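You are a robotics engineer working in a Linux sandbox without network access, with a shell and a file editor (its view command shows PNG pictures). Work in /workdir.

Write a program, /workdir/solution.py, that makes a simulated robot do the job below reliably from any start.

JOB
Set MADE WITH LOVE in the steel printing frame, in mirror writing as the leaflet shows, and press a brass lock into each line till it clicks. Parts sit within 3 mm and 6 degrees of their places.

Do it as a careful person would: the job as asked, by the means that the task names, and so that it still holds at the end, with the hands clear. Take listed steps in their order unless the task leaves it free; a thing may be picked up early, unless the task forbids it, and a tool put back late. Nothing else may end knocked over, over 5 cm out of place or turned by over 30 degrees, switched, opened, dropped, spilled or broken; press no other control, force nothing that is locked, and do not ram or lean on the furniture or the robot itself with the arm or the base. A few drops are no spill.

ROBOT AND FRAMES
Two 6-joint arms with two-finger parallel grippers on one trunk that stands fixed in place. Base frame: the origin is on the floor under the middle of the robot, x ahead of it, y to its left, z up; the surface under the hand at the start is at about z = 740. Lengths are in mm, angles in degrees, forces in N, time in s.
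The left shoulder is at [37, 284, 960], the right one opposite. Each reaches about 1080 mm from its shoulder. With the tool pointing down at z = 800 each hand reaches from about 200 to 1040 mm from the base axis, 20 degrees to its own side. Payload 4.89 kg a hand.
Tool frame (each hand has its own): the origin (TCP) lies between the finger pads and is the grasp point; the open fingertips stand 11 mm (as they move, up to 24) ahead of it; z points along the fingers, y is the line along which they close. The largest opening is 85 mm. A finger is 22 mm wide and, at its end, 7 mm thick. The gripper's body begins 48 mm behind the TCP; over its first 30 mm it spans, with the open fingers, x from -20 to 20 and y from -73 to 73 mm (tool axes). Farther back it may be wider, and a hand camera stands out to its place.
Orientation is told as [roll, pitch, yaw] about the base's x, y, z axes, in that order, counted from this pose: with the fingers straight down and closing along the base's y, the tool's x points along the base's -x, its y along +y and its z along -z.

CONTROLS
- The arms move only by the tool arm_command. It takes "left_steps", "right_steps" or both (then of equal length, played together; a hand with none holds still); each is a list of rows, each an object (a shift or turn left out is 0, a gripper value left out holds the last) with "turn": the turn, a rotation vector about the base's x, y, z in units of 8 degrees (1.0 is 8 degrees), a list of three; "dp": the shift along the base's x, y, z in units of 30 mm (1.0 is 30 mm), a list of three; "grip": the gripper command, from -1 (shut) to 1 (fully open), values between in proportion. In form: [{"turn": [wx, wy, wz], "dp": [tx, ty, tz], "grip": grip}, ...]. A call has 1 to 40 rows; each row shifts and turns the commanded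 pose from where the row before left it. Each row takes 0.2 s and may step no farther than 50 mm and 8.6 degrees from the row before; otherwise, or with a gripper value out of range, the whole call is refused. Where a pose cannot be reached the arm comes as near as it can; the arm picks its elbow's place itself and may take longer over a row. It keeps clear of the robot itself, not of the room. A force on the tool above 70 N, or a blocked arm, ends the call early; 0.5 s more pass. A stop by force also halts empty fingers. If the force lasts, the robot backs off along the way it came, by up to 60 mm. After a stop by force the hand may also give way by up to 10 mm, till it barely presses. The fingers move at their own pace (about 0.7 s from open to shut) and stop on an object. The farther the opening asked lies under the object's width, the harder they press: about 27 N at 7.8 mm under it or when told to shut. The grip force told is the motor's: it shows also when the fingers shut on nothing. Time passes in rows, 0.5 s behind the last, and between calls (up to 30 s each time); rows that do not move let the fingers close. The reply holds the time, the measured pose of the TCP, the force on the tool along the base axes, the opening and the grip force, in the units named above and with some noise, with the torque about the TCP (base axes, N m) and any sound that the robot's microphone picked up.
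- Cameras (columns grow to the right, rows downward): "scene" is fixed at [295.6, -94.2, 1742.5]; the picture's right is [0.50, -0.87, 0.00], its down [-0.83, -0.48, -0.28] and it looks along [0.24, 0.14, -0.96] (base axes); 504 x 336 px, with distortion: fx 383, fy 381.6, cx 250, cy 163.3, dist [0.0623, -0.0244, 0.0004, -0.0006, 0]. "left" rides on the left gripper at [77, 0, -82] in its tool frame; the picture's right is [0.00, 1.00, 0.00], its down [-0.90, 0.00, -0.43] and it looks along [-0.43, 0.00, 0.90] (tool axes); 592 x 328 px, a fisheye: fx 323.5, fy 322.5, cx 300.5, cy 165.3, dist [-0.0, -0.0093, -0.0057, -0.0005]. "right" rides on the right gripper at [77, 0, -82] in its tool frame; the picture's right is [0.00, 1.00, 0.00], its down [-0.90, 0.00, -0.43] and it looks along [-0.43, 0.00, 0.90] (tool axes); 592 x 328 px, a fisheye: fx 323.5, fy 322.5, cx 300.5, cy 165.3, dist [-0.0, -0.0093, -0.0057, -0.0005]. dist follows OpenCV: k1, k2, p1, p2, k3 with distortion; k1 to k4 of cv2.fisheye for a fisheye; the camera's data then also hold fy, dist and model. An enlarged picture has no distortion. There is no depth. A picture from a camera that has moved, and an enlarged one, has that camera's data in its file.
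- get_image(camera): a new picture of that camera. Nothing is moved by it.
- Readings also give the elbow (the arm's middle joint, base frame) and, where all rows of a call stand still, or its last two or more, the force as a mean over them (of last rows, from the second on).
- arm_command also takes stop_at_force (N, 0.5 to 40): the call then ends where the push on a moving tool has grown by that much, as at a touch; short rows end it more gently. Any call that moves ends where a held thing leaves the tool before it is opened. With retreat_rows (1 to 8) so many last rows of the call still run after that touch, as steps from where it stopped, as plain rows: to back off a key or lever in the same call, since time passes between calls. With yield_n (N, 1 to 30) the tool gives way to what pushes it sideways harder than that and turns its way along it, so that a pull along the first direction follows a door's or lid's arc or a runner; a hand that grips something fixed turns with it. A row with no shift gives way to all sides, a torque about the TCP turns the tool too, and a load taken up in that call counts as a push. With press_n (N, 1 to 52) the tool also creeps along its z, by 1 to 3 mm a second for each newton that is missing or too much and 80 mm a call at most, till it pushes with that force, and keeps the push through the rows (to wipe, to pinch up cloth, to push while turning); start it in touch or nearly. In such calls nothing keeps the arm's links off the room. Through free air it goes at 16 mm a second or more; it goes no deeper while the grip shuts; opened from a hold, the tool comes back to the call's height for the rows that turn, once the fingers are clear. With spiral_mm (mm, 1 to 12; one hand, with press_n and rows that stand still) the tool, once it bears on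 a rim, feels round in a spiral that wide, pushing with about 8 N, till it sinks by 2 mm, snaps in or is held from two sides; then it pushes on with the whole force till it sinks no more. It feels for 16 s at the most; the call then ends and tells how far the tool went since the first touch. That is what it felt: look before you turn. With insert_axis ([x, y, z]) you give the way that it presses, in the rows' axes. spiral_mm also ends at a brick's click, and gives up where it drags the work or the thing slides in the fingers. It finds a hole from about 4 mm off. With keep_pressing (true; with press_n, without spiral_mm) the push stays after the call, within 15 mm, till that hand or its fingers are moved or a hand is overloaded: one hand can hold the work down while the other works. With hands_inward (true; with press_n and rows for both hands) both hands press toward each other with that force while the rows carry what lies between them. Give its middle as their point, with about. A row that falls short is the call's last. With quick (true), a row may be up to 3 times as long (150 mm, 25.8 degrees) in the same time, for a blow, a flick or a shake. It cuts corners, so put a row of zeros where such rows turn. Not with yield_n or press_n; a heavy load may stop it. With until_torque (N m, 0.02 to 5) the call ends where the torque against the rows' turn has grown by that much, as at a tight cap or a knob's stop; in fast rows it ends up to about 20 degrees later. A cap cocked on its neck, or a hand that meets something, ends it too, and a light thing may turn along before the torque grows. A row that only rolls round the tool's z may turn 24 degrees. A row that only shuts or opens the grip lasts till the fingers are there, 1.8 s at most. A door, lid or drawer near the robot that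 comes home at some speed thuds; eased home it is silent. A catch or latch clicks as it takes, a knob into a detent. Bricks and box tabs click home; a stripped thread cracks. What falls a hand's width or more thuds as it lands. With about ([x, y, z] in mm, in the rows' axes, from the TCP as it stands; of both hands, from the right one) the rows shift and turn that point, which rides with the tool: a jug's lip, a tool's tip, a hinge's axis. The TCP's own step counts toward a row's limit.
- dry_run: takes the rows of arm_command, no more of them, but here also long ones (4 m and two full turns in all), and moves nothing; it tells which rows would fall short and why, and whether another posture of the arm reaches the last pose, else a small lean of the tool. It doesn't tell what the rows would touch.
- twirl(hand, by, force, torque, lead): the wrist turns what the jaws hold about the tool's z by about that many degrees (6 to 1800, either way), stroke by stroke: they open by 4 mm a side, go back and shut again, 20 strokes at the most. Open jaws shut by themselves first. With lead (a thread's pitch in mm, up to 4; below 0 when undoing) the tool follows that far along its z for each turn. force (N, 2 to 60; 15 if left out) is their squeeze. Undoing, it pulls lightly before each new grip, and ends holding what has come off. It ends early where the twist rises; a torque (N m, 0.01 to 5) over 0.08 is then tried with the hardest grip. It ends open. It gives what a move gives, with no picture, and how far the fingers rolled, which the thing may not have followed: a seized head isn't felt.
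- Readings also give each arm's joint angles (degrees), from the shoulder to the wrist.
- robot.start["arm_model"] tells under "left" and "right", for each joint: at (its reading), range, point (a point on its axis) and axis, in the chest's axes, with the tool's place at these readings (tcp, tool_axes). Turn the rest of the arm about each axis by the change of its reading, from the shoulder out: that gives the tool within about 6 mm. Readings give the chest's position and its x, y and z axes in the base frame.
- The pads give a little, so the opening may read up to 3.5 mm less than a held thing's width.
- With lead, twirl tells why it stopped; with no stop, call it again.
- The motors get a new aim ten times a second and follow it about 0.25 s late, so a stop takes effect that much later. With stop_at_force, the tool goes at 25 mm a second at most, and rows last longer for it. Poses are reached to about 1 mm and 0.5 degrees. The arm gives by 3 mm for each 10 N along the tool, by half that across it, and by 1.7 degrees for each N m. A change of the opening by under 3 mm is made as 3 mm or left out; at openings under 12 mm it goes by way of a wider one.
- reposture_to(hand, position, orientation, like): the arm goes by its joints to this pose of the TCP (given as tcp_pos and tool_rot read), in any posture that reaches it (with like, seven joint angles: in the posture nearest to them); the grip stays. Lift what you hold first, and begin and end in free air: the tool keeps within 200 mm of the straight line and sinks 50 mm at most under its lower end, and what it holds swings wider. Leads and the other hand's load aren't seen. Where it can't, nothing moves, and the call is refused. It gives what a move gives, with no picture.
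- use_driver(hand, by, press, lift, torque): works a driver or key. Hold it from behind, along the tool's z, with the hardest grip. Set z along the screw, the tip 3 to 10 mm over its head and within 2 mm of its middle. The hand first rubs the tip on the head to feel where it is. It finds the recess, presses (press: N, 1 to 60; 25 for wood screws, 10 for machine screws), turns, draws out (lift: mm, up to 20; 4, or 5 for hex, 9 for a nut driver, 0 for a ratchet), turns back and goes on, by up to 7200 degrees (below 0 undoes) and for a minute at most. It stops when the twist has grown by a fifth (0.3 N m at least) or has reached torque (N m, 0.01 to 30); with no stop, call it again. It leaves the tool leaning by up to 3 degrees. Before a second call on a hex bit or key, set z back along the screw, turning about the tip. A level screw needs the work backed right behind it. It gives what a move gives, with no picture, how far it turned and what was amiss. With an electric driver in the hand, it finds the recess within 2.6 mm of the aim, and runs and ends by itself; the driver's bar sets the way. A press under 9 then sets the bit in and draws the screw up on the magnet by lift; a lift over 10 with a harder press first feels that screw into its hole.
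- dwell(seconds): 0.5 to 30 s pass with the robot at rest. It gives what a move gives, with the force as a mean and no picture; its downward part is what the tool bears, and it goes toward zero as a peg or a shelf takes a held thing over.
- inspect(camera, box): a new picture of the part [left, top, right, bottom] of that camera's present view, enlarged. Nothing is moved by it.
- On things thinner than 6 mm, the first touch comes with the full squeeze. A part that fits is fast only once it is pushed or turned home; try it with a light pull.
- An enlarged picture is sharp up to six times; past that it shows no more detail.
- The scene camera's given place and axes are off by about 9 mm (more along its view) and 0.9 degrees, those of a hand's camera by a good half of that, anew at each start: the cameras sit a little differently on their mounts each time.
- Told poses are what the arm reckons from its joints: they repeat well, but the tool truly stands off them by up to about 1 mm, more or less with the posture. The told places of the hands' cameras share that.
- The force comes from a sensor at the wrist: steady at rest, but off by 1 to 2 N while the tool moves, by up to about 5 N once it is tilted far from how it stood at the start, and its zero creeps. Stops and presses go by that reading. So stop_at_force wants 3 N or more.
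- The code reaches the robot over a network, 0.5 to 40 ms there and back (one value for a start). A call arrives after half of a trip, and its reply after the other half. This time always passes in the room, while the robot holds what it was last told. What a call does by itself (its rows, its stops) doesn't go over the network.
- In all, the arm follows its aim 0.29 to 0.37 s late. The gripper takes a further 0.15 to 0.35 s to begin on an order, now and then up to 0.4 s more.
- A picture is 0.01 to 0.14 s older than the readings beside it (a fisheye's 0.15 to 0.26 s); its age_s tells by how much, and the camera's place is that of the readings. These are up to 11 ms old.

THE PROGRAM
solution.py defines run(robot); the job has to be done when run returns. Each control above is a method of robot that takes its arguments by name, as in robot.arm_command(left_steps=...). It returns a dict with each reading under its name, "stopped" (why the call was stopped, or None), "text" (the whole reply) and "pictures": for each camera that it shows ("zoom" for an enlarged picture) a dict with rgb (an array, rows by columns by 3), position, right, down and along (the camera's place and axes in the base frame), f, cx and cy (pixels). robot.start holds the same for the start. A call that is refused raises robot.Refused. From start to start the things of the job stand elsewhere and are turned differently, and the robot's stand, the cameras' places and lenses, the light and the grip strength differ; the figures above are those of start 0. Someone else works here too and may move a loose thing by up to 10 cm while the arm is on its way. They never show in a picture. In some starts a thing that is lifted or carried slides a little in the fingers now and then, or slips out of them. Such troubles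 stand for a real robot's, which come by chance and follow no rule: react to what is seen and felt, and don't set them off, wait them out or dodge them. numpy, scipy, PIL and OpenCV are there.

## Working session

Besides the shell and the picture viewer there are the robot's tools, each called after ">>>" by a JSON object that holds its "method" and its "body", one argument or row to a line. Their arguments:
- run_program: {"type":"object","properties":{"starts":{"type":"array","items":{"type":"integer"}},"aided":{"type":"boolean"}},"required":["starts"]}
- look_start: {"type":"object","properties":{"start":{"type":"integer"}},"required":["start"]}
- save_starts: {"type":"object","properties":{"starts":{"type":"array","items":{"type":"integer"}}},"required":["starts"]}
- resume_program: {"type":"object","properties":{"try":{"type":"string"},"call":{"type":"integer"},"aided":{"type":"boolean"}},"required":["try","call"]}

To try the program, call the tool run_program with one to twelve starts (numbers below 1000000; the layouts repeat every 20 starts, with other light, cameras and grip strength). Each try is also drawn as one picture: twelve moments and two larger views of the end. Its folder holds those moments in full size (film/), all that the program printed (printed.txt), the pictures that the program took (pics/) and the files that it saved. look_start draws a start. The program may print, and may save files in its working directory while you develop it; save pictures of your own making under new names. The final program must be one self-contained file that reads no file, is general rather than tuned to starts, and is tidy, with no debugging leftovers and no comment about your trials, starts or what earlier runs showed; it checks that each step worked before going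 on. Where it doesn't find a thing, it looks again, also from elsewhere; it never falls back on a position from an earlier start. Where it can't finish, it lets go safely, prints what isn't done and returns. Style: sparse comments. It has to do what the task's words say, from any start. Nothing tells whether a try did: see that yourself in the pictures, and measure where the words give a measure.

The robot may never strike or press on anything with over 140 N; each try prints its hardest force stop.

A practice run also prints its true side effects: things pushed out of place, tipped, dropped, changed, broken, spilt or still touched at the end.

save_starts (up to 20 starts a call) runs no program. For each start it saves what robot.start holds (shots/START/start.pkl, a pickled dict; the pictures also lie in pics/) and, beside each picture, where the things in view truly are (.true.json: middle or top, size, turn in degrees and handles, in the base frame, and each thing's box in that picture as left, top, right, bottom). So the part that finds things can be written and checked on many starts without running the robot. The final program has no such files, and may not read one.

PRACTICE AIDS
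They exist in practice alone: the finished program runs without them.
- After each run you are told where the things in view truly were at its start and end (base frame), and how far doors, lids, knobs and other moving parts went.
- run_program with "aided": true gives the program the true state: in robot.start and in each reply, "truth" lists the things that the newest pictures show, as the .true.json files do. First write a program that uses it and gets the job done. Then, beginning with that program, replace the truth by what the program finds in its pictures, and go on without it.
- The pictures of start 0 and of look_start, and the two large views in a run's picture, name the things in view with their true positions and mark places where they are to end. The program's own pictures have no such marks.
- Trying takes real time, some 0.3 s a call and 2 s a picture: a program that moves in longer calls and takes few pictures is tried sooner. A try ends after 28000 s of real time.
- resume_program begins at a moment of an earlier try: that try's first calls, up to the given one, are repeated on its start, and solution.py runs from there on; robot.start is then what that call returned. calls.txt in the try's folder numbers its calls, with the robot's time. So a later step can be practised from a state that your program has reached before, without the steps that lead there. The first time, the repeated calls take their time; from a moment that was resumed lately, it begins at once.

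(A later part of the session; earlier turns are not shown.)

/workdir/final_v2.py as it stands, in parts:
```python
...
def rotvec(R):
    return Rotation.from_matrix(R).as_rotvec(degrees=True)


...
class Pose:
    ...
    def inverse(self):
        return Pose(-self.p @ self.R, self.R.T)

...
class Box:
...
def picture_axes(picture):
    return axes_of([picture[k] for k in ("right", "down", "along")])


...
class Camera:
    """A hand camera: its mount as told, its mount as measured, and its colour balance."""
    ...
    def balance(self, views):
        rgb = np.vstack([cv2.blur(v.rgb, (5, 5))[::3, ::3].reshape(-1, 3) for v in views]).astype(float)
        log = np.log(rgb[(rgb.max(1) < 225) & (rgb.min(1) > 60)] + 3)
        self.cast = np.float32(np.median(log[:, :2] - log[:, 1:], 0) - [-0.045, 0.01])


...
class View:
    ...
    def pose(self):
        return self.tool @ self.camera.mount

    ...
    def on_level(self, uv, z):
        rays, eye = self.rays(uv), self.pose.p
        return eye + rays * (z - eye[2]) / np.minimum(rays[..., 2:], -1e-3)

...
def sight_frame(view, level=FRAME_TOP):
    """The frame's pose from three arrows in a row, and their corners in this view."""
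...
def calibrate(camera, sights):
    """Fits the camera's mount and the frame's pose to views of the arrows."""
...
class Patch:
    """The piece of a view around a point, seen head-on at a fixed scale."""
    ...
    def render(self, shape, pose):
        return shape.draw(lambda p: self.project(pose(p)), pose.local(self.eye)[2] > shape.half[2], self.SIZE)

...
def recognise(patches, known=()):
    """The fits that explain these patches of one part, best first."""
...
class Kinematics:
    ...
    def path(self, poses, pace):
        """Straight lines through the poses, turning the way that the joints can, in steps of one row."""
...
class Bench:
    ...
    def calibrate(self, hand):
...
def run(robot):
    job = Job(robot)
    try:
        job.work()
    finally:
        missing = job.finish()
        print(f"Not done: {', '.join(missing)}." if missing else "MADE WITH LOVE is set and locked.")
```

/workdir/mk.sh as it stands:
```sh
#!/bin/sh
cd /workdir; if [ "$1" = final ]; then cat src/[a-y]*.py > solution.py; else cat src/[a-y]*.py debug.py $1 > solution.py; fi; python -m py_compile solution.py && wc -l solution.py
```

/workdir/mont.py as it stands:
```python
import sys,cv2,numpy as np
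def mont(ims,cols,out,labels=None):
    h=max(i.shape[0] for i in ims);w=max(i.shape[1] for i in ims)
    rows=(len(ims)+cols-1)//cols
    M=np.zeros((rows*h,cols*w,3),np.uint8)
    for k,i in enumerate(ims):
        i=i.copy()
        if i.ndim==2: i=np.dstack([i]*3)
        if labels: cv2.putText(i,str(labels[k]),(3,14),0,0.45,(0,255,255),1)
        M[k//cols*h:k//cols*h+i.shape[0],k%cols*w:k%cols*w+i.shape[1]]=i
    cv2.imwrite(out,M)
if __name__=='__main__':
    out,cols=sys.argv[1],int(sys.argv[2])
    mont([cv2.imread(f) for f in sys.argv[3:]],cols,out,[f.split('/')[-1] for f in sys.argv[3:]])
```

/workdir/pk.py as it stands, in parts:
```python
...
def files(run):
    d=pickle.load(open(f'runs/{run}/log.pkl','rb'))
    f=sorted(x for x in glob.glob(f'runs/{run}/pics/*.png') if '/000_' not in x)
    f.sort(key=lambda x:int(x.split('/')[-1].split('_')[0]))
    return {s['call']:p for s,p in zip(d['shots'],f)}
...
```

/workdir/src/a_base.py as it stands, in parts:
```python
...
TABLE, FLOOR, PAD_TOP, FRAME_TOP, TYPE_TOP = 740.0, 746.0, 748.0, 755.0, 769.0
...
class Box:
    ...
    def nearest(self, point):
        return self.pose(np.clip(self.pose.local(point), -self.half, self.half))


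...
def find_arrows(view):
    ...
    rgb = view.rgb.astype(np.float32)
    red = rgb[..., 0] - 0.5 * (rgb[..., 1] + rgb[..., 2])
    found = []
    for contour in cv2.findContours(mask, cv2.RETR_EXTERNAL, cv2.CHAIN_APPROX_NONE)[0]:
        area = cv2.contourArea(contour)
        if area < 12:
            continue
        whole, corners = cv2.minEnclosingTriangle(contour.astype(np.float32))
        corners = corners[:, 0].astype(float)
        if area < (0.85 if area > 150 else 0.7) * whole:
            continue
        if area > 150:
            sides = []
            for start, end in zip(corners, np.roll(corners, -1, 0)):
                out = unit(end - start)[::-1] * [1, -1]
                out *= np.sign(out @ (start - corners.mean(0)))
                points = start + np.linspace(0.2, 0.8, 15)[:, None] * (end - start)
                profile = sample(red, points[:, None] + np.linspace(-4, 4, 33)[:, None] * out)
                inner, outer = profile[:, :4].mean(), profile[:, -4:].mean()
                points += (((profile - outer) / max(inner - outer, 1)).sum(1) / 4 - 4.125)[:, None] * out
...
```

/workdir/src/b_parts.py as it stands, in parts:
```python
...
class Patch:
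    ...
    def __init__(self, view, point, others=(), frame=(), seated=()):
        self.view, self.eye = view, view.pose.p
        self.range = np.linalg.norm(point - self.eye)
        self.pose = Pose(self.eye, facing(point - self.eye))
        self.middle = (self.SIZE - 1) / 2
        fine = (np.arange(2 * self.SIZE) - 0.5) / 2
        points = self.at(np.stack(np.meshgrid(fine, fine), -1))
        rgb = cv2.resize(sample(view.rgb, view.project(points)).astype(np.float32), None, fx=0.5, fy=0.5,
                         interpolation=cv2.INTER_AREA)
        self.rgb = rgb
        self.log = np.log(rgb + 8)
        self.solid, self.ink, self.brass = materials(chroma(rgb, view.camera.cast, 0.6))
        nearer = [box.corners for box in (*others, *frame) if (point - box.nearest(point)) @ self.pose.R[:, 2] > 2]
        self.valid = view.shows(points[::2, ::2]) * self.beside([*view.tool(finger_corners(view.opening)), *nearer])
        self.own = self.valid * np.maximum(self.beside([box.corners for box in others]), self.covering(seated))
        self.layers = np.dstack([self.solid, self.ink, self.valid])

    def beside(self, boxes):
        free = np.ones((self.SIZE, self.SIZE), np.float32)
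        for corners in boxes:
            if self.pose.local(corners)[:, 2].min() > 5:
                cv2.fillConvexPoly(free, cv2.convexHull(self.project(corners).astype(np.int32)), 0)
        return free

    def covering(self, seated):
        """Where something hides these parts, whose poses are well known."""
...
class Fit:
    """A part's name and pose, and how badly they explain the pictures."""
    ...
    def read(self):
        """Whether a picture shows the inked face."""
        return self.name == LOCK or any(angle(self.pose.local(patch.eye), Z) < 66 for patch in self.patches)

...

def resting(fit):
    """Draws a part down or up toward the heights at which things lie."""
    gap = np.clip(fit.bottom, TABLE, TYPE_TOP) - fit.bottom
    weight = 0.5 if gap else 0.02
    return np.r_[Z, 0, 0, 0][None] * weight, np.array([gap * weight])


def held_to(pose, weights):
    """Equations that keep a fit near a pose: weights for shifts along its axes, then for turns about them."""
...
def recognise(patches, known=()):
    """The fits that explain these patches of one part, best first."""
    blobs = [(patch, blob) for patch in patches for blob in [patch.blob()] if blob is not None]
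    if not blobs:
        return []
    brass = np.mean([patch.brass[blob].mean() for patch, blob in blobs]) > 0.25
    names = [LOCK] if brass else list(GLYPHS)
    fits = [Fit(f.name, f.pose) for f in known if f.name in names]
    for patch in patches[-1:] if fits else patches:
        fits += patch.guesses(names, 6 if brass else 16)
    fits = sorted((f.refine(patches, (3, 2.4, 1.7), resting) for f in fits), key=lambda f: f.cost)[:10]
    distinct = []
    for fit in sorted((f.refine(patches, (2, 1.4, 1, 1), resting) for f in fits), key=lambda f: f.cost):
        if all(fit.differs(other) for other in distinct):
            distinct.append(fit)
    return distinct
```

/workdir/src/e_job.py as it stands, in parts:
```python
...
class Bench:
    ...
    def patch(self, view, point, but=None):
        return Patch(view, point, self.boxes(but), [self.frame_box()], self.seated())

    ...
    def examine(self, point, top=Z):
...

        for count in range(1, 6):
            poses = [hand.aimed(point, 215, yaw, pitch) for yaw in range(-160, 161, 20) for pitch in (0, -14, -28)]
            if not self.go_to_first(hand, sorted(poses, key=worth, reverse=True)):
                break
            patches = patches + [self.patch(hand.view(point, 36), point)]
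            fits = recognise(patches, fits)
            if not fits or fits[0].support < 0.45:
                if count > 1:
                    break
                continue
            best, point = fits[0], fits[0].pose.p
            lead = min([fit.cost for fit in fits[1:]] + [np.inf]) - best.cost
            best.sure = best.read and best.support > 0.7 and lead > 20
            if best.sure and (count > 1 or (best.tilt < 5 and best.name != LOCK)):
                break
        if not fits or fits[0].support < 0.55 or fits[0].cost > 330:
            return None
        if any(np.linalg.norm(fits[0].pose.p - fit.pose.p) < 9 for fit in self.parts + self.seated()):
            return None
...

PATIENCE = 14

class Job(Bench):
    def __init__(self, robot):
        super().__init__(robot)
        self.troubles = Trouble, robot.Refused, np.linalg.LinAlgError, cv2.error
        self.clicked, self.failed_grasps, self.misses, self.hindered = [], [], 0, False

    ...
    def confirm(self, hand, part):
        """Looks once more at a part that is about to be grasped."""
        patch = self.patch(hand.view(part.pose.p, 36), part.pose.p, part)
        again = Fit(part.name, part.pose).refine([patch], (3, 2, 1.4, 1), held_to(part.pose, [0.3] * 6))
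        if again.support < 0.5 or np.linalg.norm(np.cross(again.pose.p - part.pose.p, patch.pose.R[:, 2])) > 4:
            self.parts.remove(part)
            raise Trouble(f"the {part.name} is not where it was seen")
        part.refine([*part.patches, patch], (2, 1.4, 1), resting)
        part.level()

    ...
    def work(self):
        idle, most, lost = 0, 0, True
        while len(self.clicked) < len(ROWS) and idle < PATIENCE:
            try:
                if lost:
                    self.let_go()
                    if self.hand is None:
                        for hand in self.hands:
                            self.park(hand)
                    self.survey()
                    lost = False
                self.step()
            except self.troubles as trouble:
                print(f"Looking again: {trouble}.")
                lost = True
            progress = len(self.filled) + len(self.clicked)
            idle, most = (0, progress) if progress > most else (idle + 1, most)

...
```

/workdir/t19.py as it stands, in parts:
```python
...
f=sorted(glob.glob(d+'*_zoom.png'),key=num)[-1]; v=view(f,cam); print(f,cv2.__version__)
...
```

View /workdir/view/a.png

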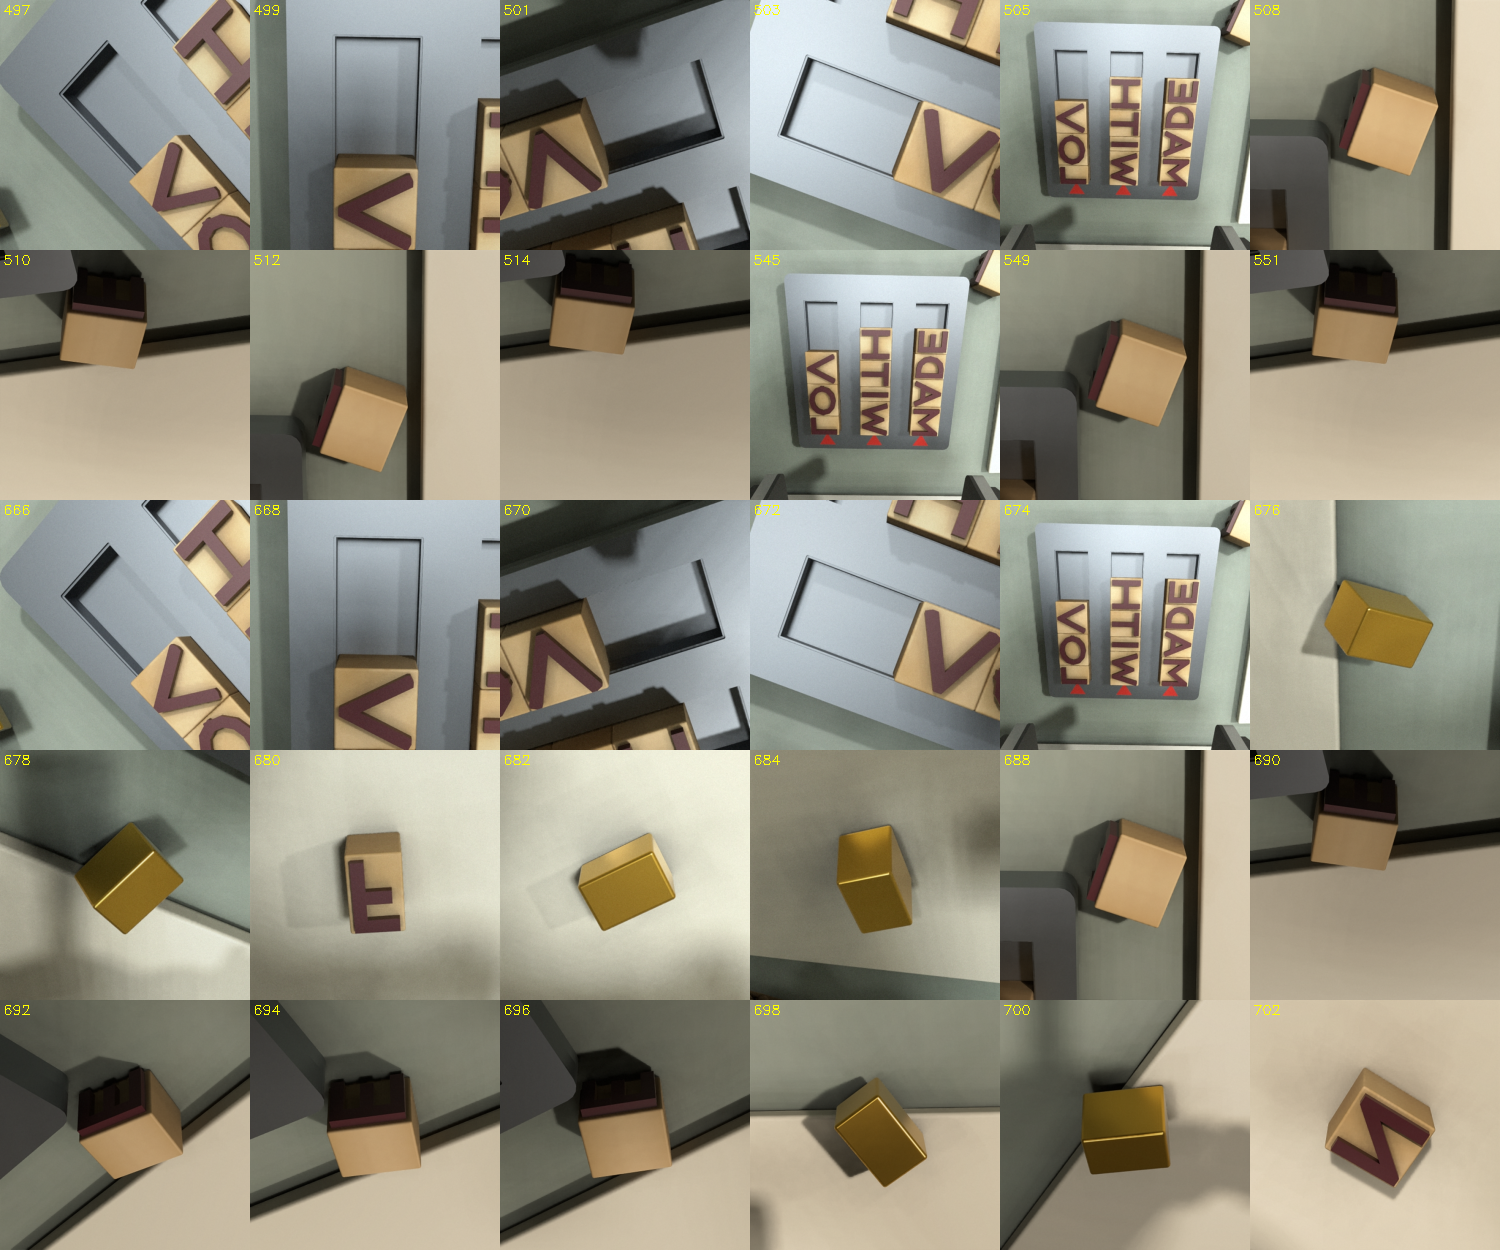

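```bash
cd /workdir; cat > rp.py <<'E'
"""offline replay helper for clean runs"""
import pickle, json, glob, os, numpy as np, cv2, importlib.util, sys
from PIL import Image
def load(path):
    spec=importlib.util.spec_from_file_location('s',path); S=importlib.util.module_from_spec(spec); spec.loader.exec_module(S); return S
st=pickle.load(open('shots/126/start.pkl','rb'))
num=lambda f:int(os.path.basename(f).split('_')[0])
class Run:
    def __init__(s,S,run):
        s.S=S; s.d=run+'/pics/'; s.files={num(f):f for f in glob.glob(s.d+'*.png')}
        s.zs=sorted(num(f) for f in glob.glob(s.d+'*_zoom.png')); s.cams={}; k=1
        for side in ('right','left'):
            cam=S.Camera(st,side); cam.side=side
            cam.balance([s.view(n,cam) for n in sorted(num(f) for f in glob.glob(s.d+f'*_{side}.png'))[1:5]])
            sights=[]; first=k
            while len(sights)<6 and k-first<8:
                v=s.view(s.zs[k],cam); f=S.sight_frame(v); k+=1
                if f: sights.append((v,*f))
            s.frame,err=S.calibrate(cam,sights); s.cams[side]=cam
    def view(s,n,cam,opening=85):
        S=s.S; cam=s.cams[cam] if isinstance(cam,str) else cam; f=s.files[n]
        p=json.load(open(f[:-4]+'.json')); p['rgb']=np.array(Image.open(f).convert('RGB'))
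        R=S.picture_axes(p)@cam.told.R.T
        return S.View(p,cam,S.Pose(np.array(p['position'])-R@cam.told.p,R),opening)
    def box(s):
        S=s.S; return S.Box(s.frame@S.Pose(S.FRAME_MIDDLE-7.5*S.Z,np.eye(3)),[70,68,7.5])
def show(p,fit=None):
    im=p.rgb[...,::-1].astype(np.uint8).copy()
    if fit:
        r=p.render(fit.shape,fit.pose)
        for m,c in ((r>0,(0,255,0)),(r==2,(255,255,0))): cv2.drawContours(im,cv2.findContours(m.astype(np.uint8),cv2.RETR_LIST,cv2.CHAIN_APPROX_NONE)[0],-1,c,1)
    return np.vstack([im,(np.dstack([p.ink,p.solid,1-p.valid])*255).astype(np.uint8)])
E
cat > t20.py <<'E'
from rp import *
from mont import mont
S=load(sys.argv[1]); R=Run(S,'runs/018_start52302'); print({k:c.cast for k,c in R.cams.items()})
ims=[]
for seq in ((508,510),(512,514),(549,551),(688,690,692,694,696)):
    v=R.view(seq[0],'left'); point=v.on_level(np.array([[296.,296]]),758.)[0]; patches=[]; fits=[]
    for n in seq:
        patches=patches+[S.Patch(R.view(n,'left'),point,[],[R.box()])]
        fits=S.recognise(patches,fits)
        print(n,point.round(),[(f.name,round(f.cost),round(f.support,2),round(f.tilt)) for f in fits[:4]])
        ims.append(show(patches[-1],fits[0] if fits else None))
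        if fits and fits[0].support>=.45: point=fits[0].pose.p
mont(ims,6,'view/a.png')
E
python t20.py final_v2.py
```

```text
{'right': array([0.02423801, 0.09227885], dtype=float32), 'left': array([0.05126961, 0.12447792], dtype=float32)}
508 [616. 224. 758.] [('L', 215, np.float64(0.59), 117), ('E', 223, np.float64(0.53), 117), ('N', 226, np.float64(0.52), 116), ('H', 227, np.float64(0.52), 115)]
510 [611. 231. 772.] [('E', 315, np.float64(0.44), 90), ('L', 317, np.float64(0.39), 90), ('T', 335, np.float64(0.34), 91), ('F', 339, np.float64(0.38), 89)]
512 [600. 232. 758.] [('E', 214, np.float64(0.58), 117), ('L', 217, np.float64(0.6), 118), ('F', 218, np.float64(0.59), 118), ('D', 220, np.float64(0.59), 117)]
514 [608. 232. 778.] [('E', 323, np.float64(0.35), 115), ('E', 332, np.float64(0.34), 115), ('I', 343, np.float64(0.25), 85), ('L', 348, np.float64(0.25), 106)]
549 [616. 224. 758.] [('L', 211, np.float64(0.6), 117), ('E', 217, np.float64(0.54), 117), ('D', 219, np.float64(0.64), 118), ('M', 221, np.float64(0.58), 115)]
551 [611. 231. 772.] [('L', 305, np.float64(0.37), 90), ('F', 305, np.float64(0.37), 90), ('E', 306, np.float64(0.42), 90), ('T', 319, np.float64(0.41), 90)]
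688 [616. 224. 758.] [('L', 206, np.float64(0.58), 115), ('N', 224, np.float64(0.52), 116), ('M', 225, np.float64(0.56), 116), ('M', 226, np.float64(0.57), 115)]
690 [612. 231. 770.] [('L', 293, np.float64(0.39), 89), ('E', 312, np.float64(0.41), 90), ('F', 321, np.float64(0.39), 90), ('I', 331, np.float64(0.32), 95)]
692 [612. 231. 770.] [('E', 82, np.float64(0.82), 91), ('F', 93, np.float64(0.75), 91), ('L', 94, np.float64(0.78), 91), ('D', 113, np.float64(0.77), 93)]
694 [618. 229. 749.] [('E', 85, np.float64(0.81), 91), ('F', 100, np.float64(0.74), 91), ('L', 105, np.float64(0.74), 91), ('D', 130, np.float64(0.75), 92)]
696 [618. 229. 749.] [('E', 87, np.float64(0.78), 91), ('F', 104, np.float64(0.72), 90), ('L', 110, np.float64(0.72), 90), ('D', 126, np.float64(0.74), 92)]
```

View /workdir/view/a.png

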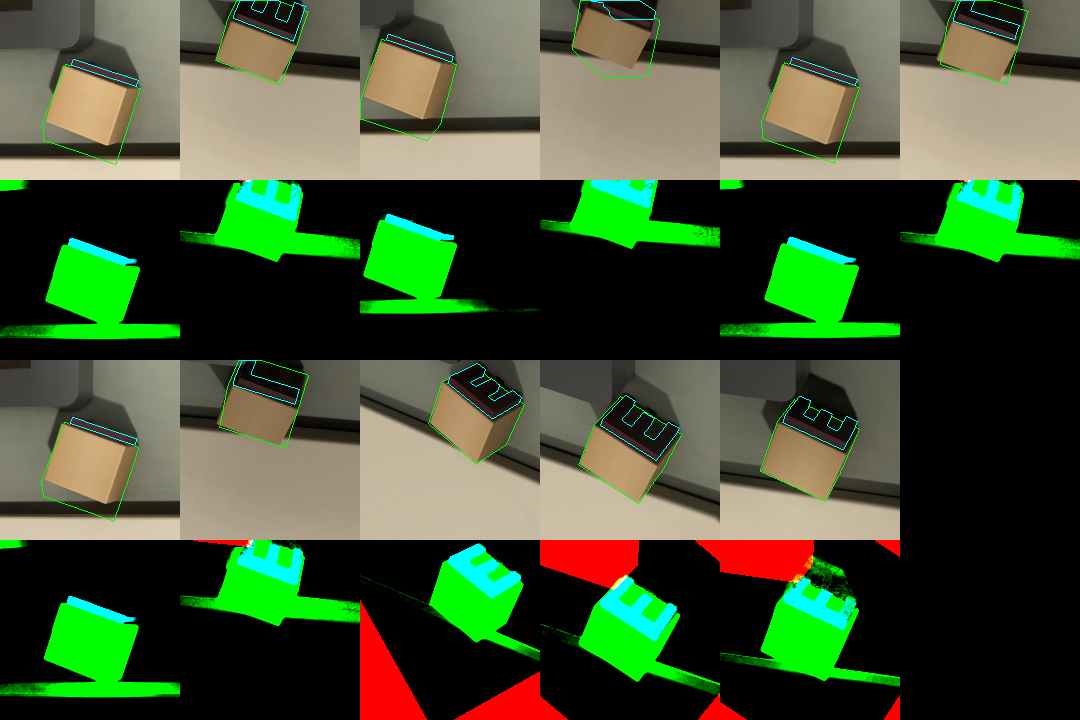

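```bash
cd /workdir; d=runs/018_start52302; ls $d/pics | grep png | awk -F_ '($1>112 && $1<215)||($1>845&&$1<960)' | sort -n | sed 's/.png//; s/_zoom//' | tr '\n' ' '; echo; awk '($1>=108&&$1<=124)||($1>=150&&$1<=165)||($1>=640&&$1<=693)||($1>=720&&$1<=754){printf "%s@%s%s ",$1,$2,substr($4,1,1)}' $d/calls.txt; python - <<'E'
import cv2,glob,os
from mont import mont
d='runs/018_start52302/pics/'
zs=sorted(int(os.path.basename(f).split('_')[0]) for f in glob.glob(d+'*_zoom.png'))
ns=[n for n in zs if 125<n<183][-8:]+[n for n in zs if 704<n<810 and not 768<n<779]+[n for n in zs if 843<n<905][:10]
mont([cv2.resize(cv2.imread(d+f'{n:03d}_zoom.png'),(250,250),interpolation=cv2.INTER_AREA) for n in ns],6,'view/a.png',ns)
E
```

```text
113 122 124 133 138 149_left 151_left 153_left 155_left 160_right 162_right 164_right 166_right 169 170 172 174 177 180 184 195_left 197_left 199_left 201_left 206_right 208_right 210_right 212_right 214 846 849 861 863 866 880 883 890 892 899 901 903 904 905 906 907 908 909 910 911 912 913 914 919 926 928 937 941 948 950 959 
108@145.2a 109@146.9a 110@146.9i 111@148.6a 112@152.6a 113@157.5a 114@157.5i 115@158.9a 116@161.1a 117@162.5a 118@164.4a 119@165.5a 120@166.7a 121@168.3a 122@173.4a 123@173.4g 124@175.2a 150@213.4a 151@213.4i 152@215.3a 153@220.2a 154@220.2i 155@221.6a 156@223.8a 157@225.3a 158@227.1a 159@228.8a 160@230.6a 161@232.5a 162@234.3a 163@238.0a 164@238.0g 165@239.8a 640@971.7a 641@971.7i 642@974.7a 643@974.7i 644@976.8a 645@976.9i 646@980.0a 647@982.5a 648@982.5i 649@984.4a 650@986.7a 651@987.9a 652@989.7a 653@991.4a 654@995.2a 655@997.9a 656@999.7a 657@1000.9a 658@1003.0a 659@1004.2a 660@1005.6a 661@1005.6i 662@1011.1a 663@1011.1i 664@1013.6a 665@1018.8a 666@1018.8i 667@1020.8a 668@1023.0a 669@1024.5a 670@1026.3a 671@1028.0a 672@1032.2a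 673@1035.0a 674@1037.0a 675@1038.2a 676@1040.3a 677@1041.7a 678@1044.0a 679@1044.0i 680@1045.1a 681@1046.5a 682@1046.6i 683@1047.9a 684@1050.1a 685@1051.6a 686@1053.4a 687@1055.1a 688@1058.7a 689@1060.0a 690@1062.0a 691@1066.0a 692@1066.0g 693@1067.9a 720@1104.1a 721@1107.3a 722@1107.3i 723@1110.4a 724@1110.4i 725@1113.8a 726@1119.7a 727@1119.7i 728@1122.0a 729@1124.2a 730@1125.4a 731@1127.3a 732@1129.1a 733@1134.8a 734@1137.5a 735@1139.7a 736@1140.9a 737@1142.9a 738@1144.4a 739@1146.6a 740@1146.6i 741@1147.7a 742@1149.1a 743@1149.2i 744@1150.5a 745@1152.8a 746@1154.2a 747@1156.1a 748@1157.7a 749@1159.8a 750@1161.0a 751@1162.6a 752@1165.9a 753@1165.9g 754@1167.7a 
```

View /workdir/view/a.png

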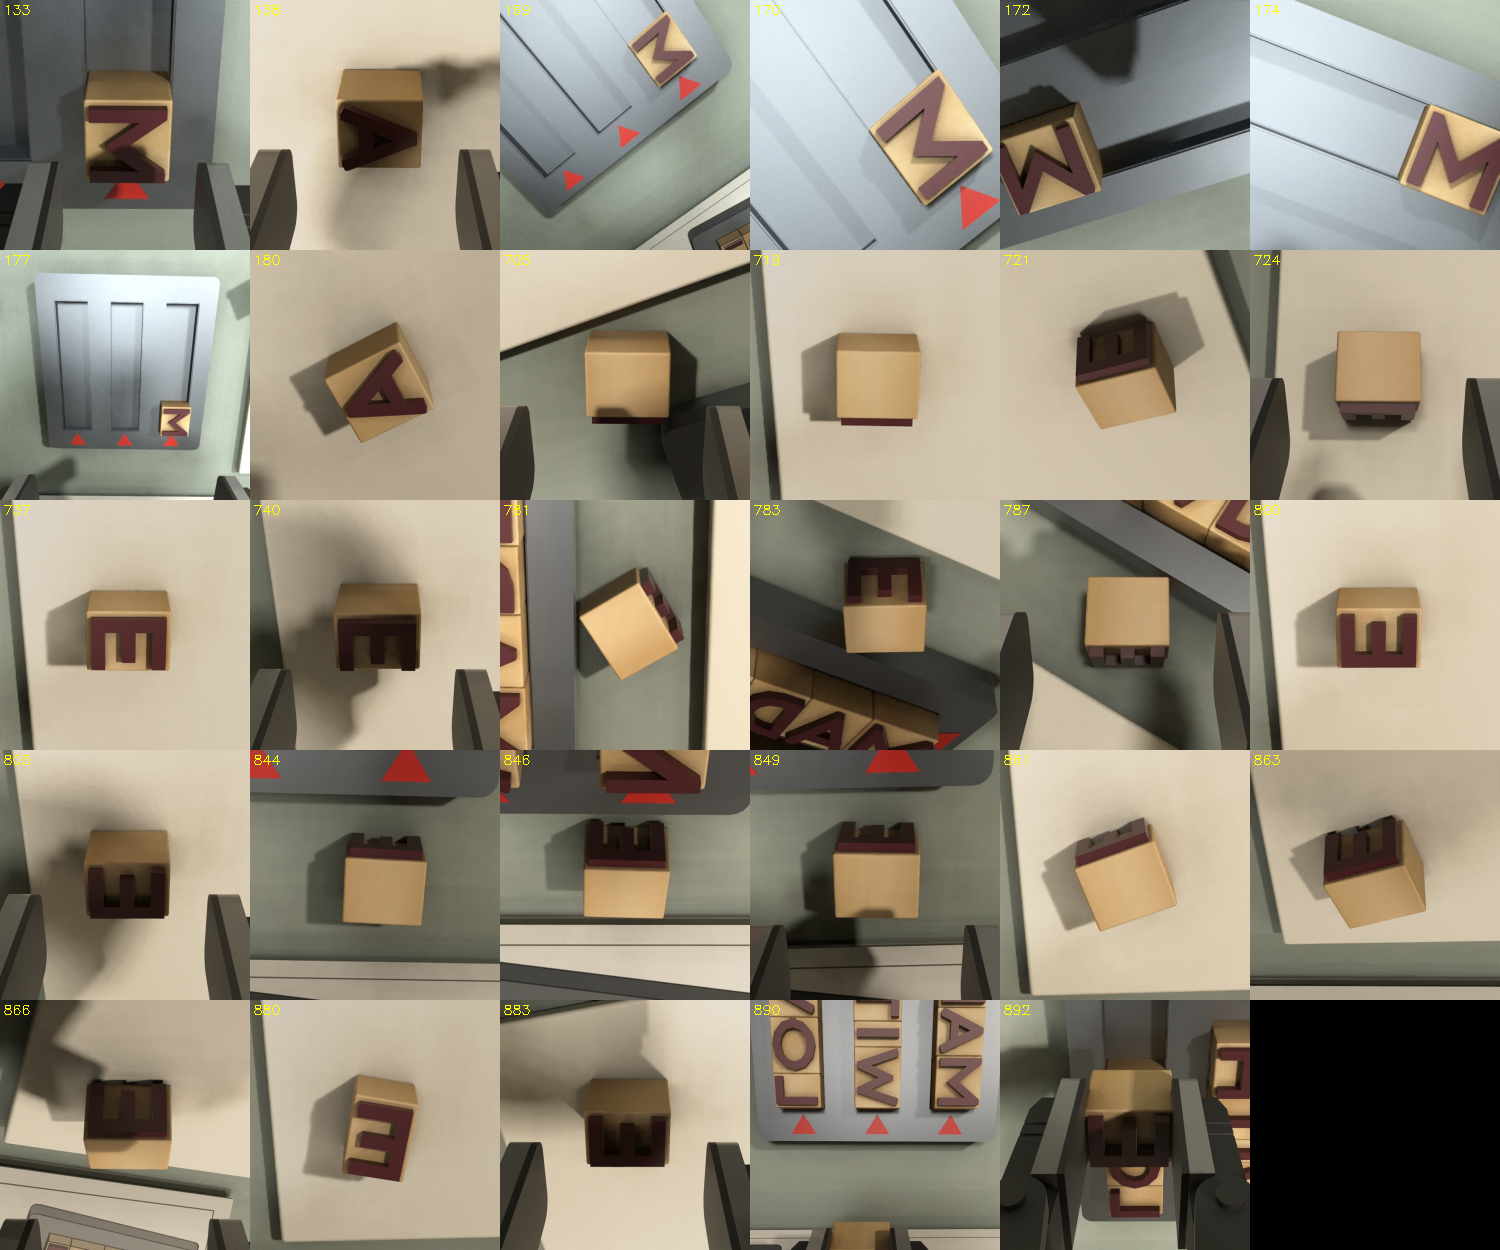

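```bash
cd /workdir; python - <<'E'
def sub(p,*pairs):
    s=open(p).read()
    for a,b in pairs:
        assert s.count(a)==1,(p,a,s.count(a)); s=s.replace(a,b)
    open(p,'w').write(s)
sub('src/a_base.py',
("""        corners = corners[:, 0].astype(float)
        if area < (0.85 if area > 150 else 0.7) * whole:
            continue
""","""        if corners is None or area < (0.85 if area > 150 else 0.7) * whole:
            continue
        corners = corners[:, 0].astype(float)
"""))
sub('src/b_parts.py',
("""        self.layers = np.dstack([self.solid, self.ink, self.valid])
""","""        self.layers = np.dstack([self.solid, self.ink, self.valid])
        over_frame = any(np.linalg.norm((point - box.nearest(point))[:2]) < 10 for box in frame)
        self.highest = TYPE_TOP if over_frame else PAD_TOP

    def resting(self, fit):
        \"\"\"Equations that draw a part down or up toward the heights at which things can lie here.\"\"\"
        gap = np.clip(fit.bottom, TABLE, self.highest) - fit.bottom
        weight = 0.5 if gap else 0.02
        return np.r_[Z, 0, 0, 0][None] * weight, np.array([gap * weight])
"""),
('''def resting(fit):
    """Draws a part down or up toward the heights at which things lie."""
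    gap = np.clip(fit.bottom, TABLE, TYPE_TOP) - fit.bottom
    weight = 0.5 if gap else 0.02
    return np.r_[Z, 0, 0, 0][None] * weight, np.array([gap * weight])


''',''),
("""    fits = [Fit(f.name, f.pose) for f in known if f.name in names]
""","""    fits, resting = [Fit(f.name, f.pose) for f in known if f.name in names], patches[-1].resting
"""))
sub('src/e_job.py',
("(2, 1.4, 1), resting)","(2, 1.4, 1), patch.resting)"),
("""                if count > 1:
                    break
                continue
""","""                if count > (3 if fits else 1):
                    break
                continue
"""),
("PATIENCE = 14","PATIENCE = 24"),
("        self.troubles = Trouble, robot.Refused, np.linalg.LinAlgError, cv2.error\n",""),
("""            except self.troubles as trouble:
                print(f"Looking""","""            except Exception as trouble:
                print(f"Looking"""),
("""            except self.troubles as trouble:
                print(f"While""","""            except Exception as trouble:
                print(f"While"""))
E
cat src/[a-y]*.py > cand.py; grep -n "resting\|troubles" cand.py debug.py inj*.py; python t20.py cand.py; sed -i 's/for c in cv2.findContours.*/print([c.round(1).tolist() for c in S.find_arrows(v)], S.sight_frame(v) is not None)\nfor c in []:/' t19.py; sed -i '/imwrite/d' t19.py; python t19.py cand.py
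```

```text
cand.py:433:    def resting(self, fit):
cand.py:631:    fits, resting = [Fit(f.name, f.pose) for f in known if f.name in names], patches[-1].resting
cand.py:634:    fits = sorted((f.refine(patches, (3, 2.4, 1.7), resting) for f in fits), key=lambda f: f.cost)[:10]
cand.py:636:    for fit in sorted((f.refine(patches, (2, 1.4, 1, 1), resting) for f in fits), key=lambda f: f.cost):
cand.py:1331:        part.refine([*part.patches, patch], (2, 1.4, 1), patch.resting)
debug.py:41:    if pull not in (None, resting):
{'right': array([0.02423801, 0.09227885], dtype=float32), 'left': array([0.05126961, 0.12447792], dtype=float32)}
508 [616. 224. 758.] [('L', 189, np.float64(0.55), 112), ('E', 198, np.float64(0.55), 113), ('D', 201, np.float64(0.55), 113), ('N', 208, np.float64(0.59), 114)]
510 [614. 231. 762.] [('E', 98, np.float64(0.79), 93), ('L', 98, np.float64(0.78), 92), ('F', 104, np.float64(0.75), 92), ('D', 116, np.float64(0.77), 93)]
512 [600. 232. 758.] [('F', 199, np.float64(0.45), 109), ('E', 200, np.float64(0.53), 113), ('D', 207, np.float64(0.51), 113), ('N', 211, np.float64(0.55), 113)]
514 [613. 231. 764.] [('E', 93, np.float64(0.78), 92), ('L', 100, np.float64(0.7), 92), ('F', 100, np.float64(0.7), 91), ('D', 111, np.float64(0.75), 93)]
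549 [616. 224. 758.] [('L', 186, np.float64(0.54), 112), ('E', 192, np.float64(0.55), 113), ('F', 200, np.float64(0.47), 111), ('N', 201, np.float64(0.59), 114)]
551 [614. 231. 762.] [('E', 89, np.float64(0.85), 93), ('L', 91, np.float64(0.82), 93), ('F', 94, np.float64(0.8), 92), ('D', 111, np.float64(0.8), 94)]
688 [616. 224. 758.] [('L', 181, np.float64(0.55), 109), ('E', 196, np.float64(0.54), 113), ('F', 201, np.float64(0.46), 111), ('N', 205, np.float64(0.58), 114)]
690 [614. 231. 761.] [('L', 83, np.float64(0.83), 93), ('E', 85, np.float64(0.84), 93), ('F', 90, np.float64(0.79), 92), ('D', 103, np.float64(0.8), 94)]
692 [618. 229. 750.] [('E', 84, np.float64(0.83), 91), ('L', 97, np.float64(0.78), 91), ('F', 98, np.float64(0.74), 91), ('D', 120, np.float64(0.78), 93)]
694 [618. 229. 749.] [('E', 89, np.float64(0.8), 91), ('F', 105, np.float64(0.73), 91), ('L', 110, np.float64(0.74), 91), ('D', 134, np.float64(0.76), 92)]
696 [618. 229. 749.] [('E', 90, np.float64(0.78), 91), ('F', 103, np.float64(0.73), 91), ('L', 114, np.float64(0.72), 90), ('D', 132, np.float64(0.74), 92)]
runs/018_start903/pics/055_zoom.png 4.12.0
[[[464.6, 341.1], [495.9, 300.7], [439.6, 300.5]], [[327.7, 300.9], [271.0, 301.1], [299.7, 342.4]], [[159.7, 301.4], [102.2, 301.2], [134.9, 343.2]]] True
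```

View /workdir/view/a.png

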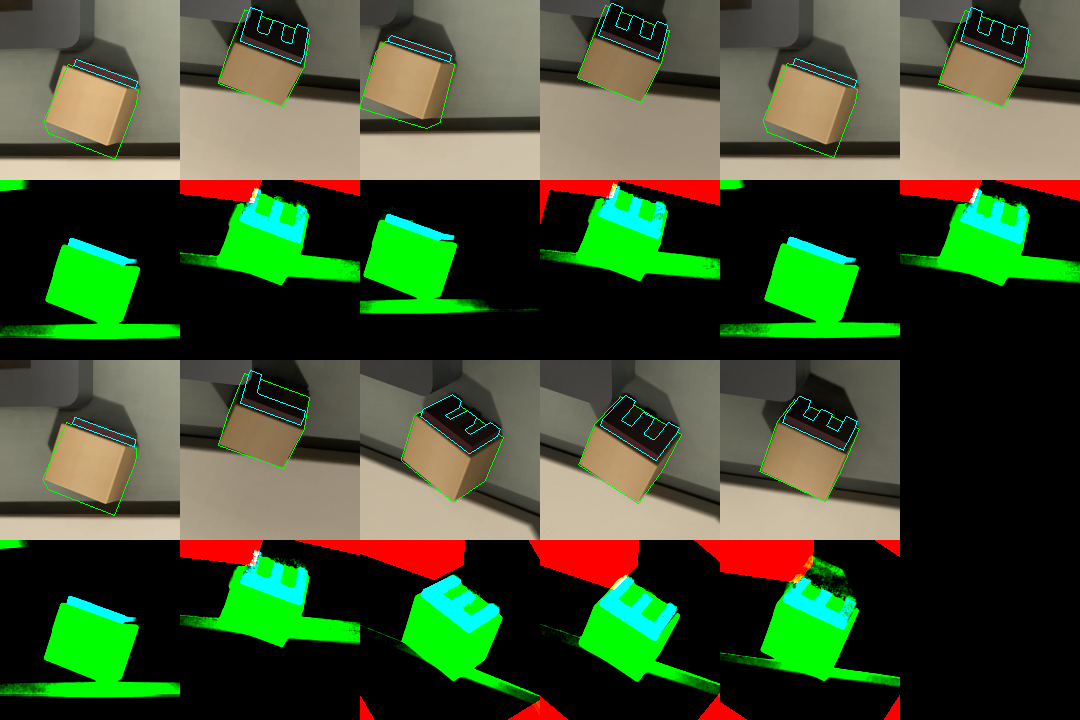

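```bash
cd /workdir; cat > fz.py <<'E'
import cv2,numpy as np,sys,time,faulthandler
rng=np.random.default_rng(int(sys.argv[1])); n=bad=err=0; t0=time.time(); worst=0
while time.time()-t0<90:
    faulthandler.dump_traceback_later(10,exit=True)
    s=rng.uniform(1,8); im=cv2.GaussianBlur(rng.normal(size=(300,300)).astype(np.float32),(0,0),s,sigmaY=s*rng.uniform(.3,3))
    m=(im>im.std()*rng.uniform(.5,2)).astype(np.uint8)
    for _ in range(6):
        r=((rng.uniform(0,300),rng.uniform(0,300)),(rng.uniform(2,90),rng.uniform(2,40)),rng.choice([0,45,rng.uniform(0,180)]))
        cv2.fillConvexPoly(m,cv2.boxPoints(r).astype(np.int32)[:rng.integers(3,5)],1)
    for c in cv2.findContours(m,cv2.RETR_EXTERNAL,cv2.CHAIN_APPROX_NONE)[0]:
        if cv2.contourArea(c)<12: continue
        c=(c+rng.integers(0,290,2)).astype(np.float32); t=time.time()
        try: w,tr=cv2.minEnclosingTriangle(c); bad+=tr is None
        except cv2.error: err+=1
        worst=max(worst,time.time()-t); n+=1
print(n,'none',bad,'errors',err,'worst',worst)
E
for i in 1 2 3; do OMP_NUM_THREADS=1 python fz.py $i & done; wait; nproc
```

```text
658187 none 1 errors 0 worst 0.03179621696472168
643066 none 0 errors 0 worst 0.04222869873046875
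686632 none 2 errors 0 worst 0.027390003204345703
2
```

```bash
cd /workdir; cat > t21.py <<'E'
from rp import *
from multiprocessing import Pool
A,B=load('final_v2.py'),load('cand.py')
def one(run):
    Ra,Rb=Run(A,run),Run(B,run); out=[]
    for n in Ra.zs[13:36]:
        p=json.load(open(Ra.files[n][:-4]+'.json'))
        res=[]
        for S,R in ((A,Ra),(B,Rb)):
            v=R.view(n,'left'); pt=v.on_level(np.array([[296.,296]]),758.)[0]
            if not 195<np.linalg.norm(pt-v.pose.p)<240: break
            side='left' if pt[1]>R.frame(S.FRAME_MIDDLE)[1] else 'right'
            v=R.view(n,side); pt=v.on_level(np.array([[296.,296]]),758.)[0]
            f=S.recognise([S.Patch(v,pt,[],[R.box()])])
            res.append((f[0].name,f[0].support,f[0].cost,f[0].tilt,f[0].bottom,(f[1].cost-f[0].cost) if len(f)>1 else 999) if f else None)
        if len(res)==2: out.append((run[9:],n,*res))
    return out
if __name__=='__main__':
    with Pool(4) as p: rows=sum(p.map(one,sorted(glob.glob('runs/017_start*'))),[])
    ok=[r for r in rows if r[2] and r[3]]; print(len(rows),len(ok))
    for k in (2,3): print('support %.3f cost %.1f'%(np.mean([r[k][1] for r in ok]),np.mean([r[k][2] for r in ok])),'sure',sum(r[k][1]>.7 and r[k][5]>20 for r in ok),'bottom pct',np.percentile([r[k][4] for r in ok],[5,50,95,100]).round(1))
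    for r in ok:
        if r[2][0]!=r[3][0] or abs(r[2][1]-r[3][1])>.1: print(r[:2],*[(x[0],*np.round(x[1:],2).tolist()) for x in r[2:]])
E
OMP_NUM_THREADS=1 python t21.py
```

```text
264 263
support 0.908 cost 83.0 sure 209 bottom pct [740.5 748.4 752.1 765.8]
support 0.899 cost 79.9 sure 207 bottom pct [740.5 748.1 748.8 750.5]
('start133', 93) ('lock', 0.79, 43.53, 75.41, 765.78, 3.06) ('lock', 0.9, 46.59, 178.67, 746.35, 1.66)
('start137', 68) ('D', 0.96, 71.11, 2.04, 755.02, 181.5) ('D', 0.76, 85.72, 3.1, 750.0, 158.92)
('start137', 73) ('lock', 0.95, 50.85, 3.56, 755.16, 40.23) ('lock', 0.7, 46.9, 1.76, 750.51, 36.8)
('start137', 80) ('T', 0.93, 72.52, 1.83, 757.94, 163.08) ('T', 0.67, 85.97, 3.86, 749.13, 149.55)
('start137', 82) ('W', 0.91, 124.52, 2.7, 755.72, 235.27) ('W', 0.75, 115.18, 4.44, 750.29, 256.85)
('start137', 84) ('E', 0.9, 77.26, 3.21, 754.71, 108.28) ('E', 0.76, 95.77, 4.89, 749.42, 117.0)
('start139', 110) ('lock', 0.71, 49.58, 97.44, 750.46, 1.48) ('lock', 0.82, 47.09, 2.24, 748.0, 0.76)
```

```bash
cd /workdir; cat > t22.py <<'E'
from rp import *
S=load('final_v2.py'); R=Run(S,'runs/017_start137')
print(R.zs[:22])
for n in R.zs[:16]:
    p=json.load(open(R.files[n][:-4]+'.json')); v=R.view(n,'left'); print(n,p['position'],p['f'],S.sight_frame(v) is not None)
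for k,c in R.cams.items(): print(k,(c.told.inverse()@c.mount).p.round(1),S.rotvec((c.told.inverse()@c.mount).R).round(2))
E
python t22.py; awk '$1>20&&$1<62{printf "%s@%s%s ",$1,$2,substr($4,1,1)}' runs/017_start137/calls.txt
```

```text
[28, 30, 32, 35, 37, 39, 42, 44, 48, 51, 53, 55, 58, 60, 63, 65, 68, 70, 73, 75, 77, 80]
28 [574.9, 53.0, 929.3] 703.3 True
30 [534.1, 52.6, 965.7] 882.2 True
32 [574.4, 55.0, 1054.5] 1179.9 True
35 [546.3, 128.6, 971.5] 891.7 True
37 [517.4, -33.5, 959.3] 718.6 True
39 [519.4, 143.9, 960.8] 718.6 True
42 [545.8, -19.0, 971.6] 892.9 True
44 [598.9, 55.0, 942.0] 713.2 True
48 [574.6, 58.3, 1056.3] 1179.9 True
51 [547.0, 132.7, 972.0] 892.9 True
53 [519.6, -30.6, 961.5] 721.3 True
55 [519.4, 145.9, 961.1] 717.0 True
58 [547.6, -16.9, 972.5] 892.9 True
60 [600.8, 57.4, 945.1] 720.9 True
63 [576.0, 172.1, 961.8] 1718.7 False
65 [567.6, 314.4, 902.7] 1729.9 False
right [2.3 0.7 0.1] [-0.33  0.18  0.17]
left [ 3.6  7.2 -5.2] [ 1.73 -0.45  0.04]
21@25.0g 22@28.4a 23@28.4i 24@30.0a 25@30.0i 26@31.7a 27@31.7i 28@34.8a 29@34.9i 30@37.8a 31@37.8i 32@39.7a 33@39.7i 34@42.6a 35@42.6i 36@45.8a 37@45.8i 38@49.4a 39@52.2a 40@52.2i 41@55.4a 42@55.4i 43@58.3a 44@58.3i 45@60.3a 46@60.3i 47@63.2a 48@63.2i 49@66.3a 50@66.3i 51@69.6a 52@69.6i 53@73.7a 54@73.7i 55@76.1a 56@76.1i 57@79.0a 58@79.0i 59@82.0a 60@82.0i 61@84.2a 
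```

```bash
cd /workdir; python - <<'E'
s=open('rp.py').read()
s=s.replace("            sights=[]; first=k\n","            while json.load(open(s.files[s.zs[k]][:-4]+'.json'))['f']<1100: k+=1\n            sights=[]; first=k\n")
open('rp.py','w').write(s)
s=open('debug.py').read()
s=s.replace("if pull not in (None, resting):","if pull is not None and pull.__name__ != 'resting':")
open('debug.py','w').write(s)
E
python t22.py | tail -2; ./mk.sh final; cp solution.py final_v3.py; awk 'length>120' solution.py | wc -l; python -m pyflakes solution.py 2>&1 | head
```

```text
right [2.3 1.  0.4] [-0.26  0.19  0.17]
left [-0.2 -1.2  0.9] [0.33 0.42 0.1 ]
1603 solution.py
0
python3.13: No module named pyflakes
```

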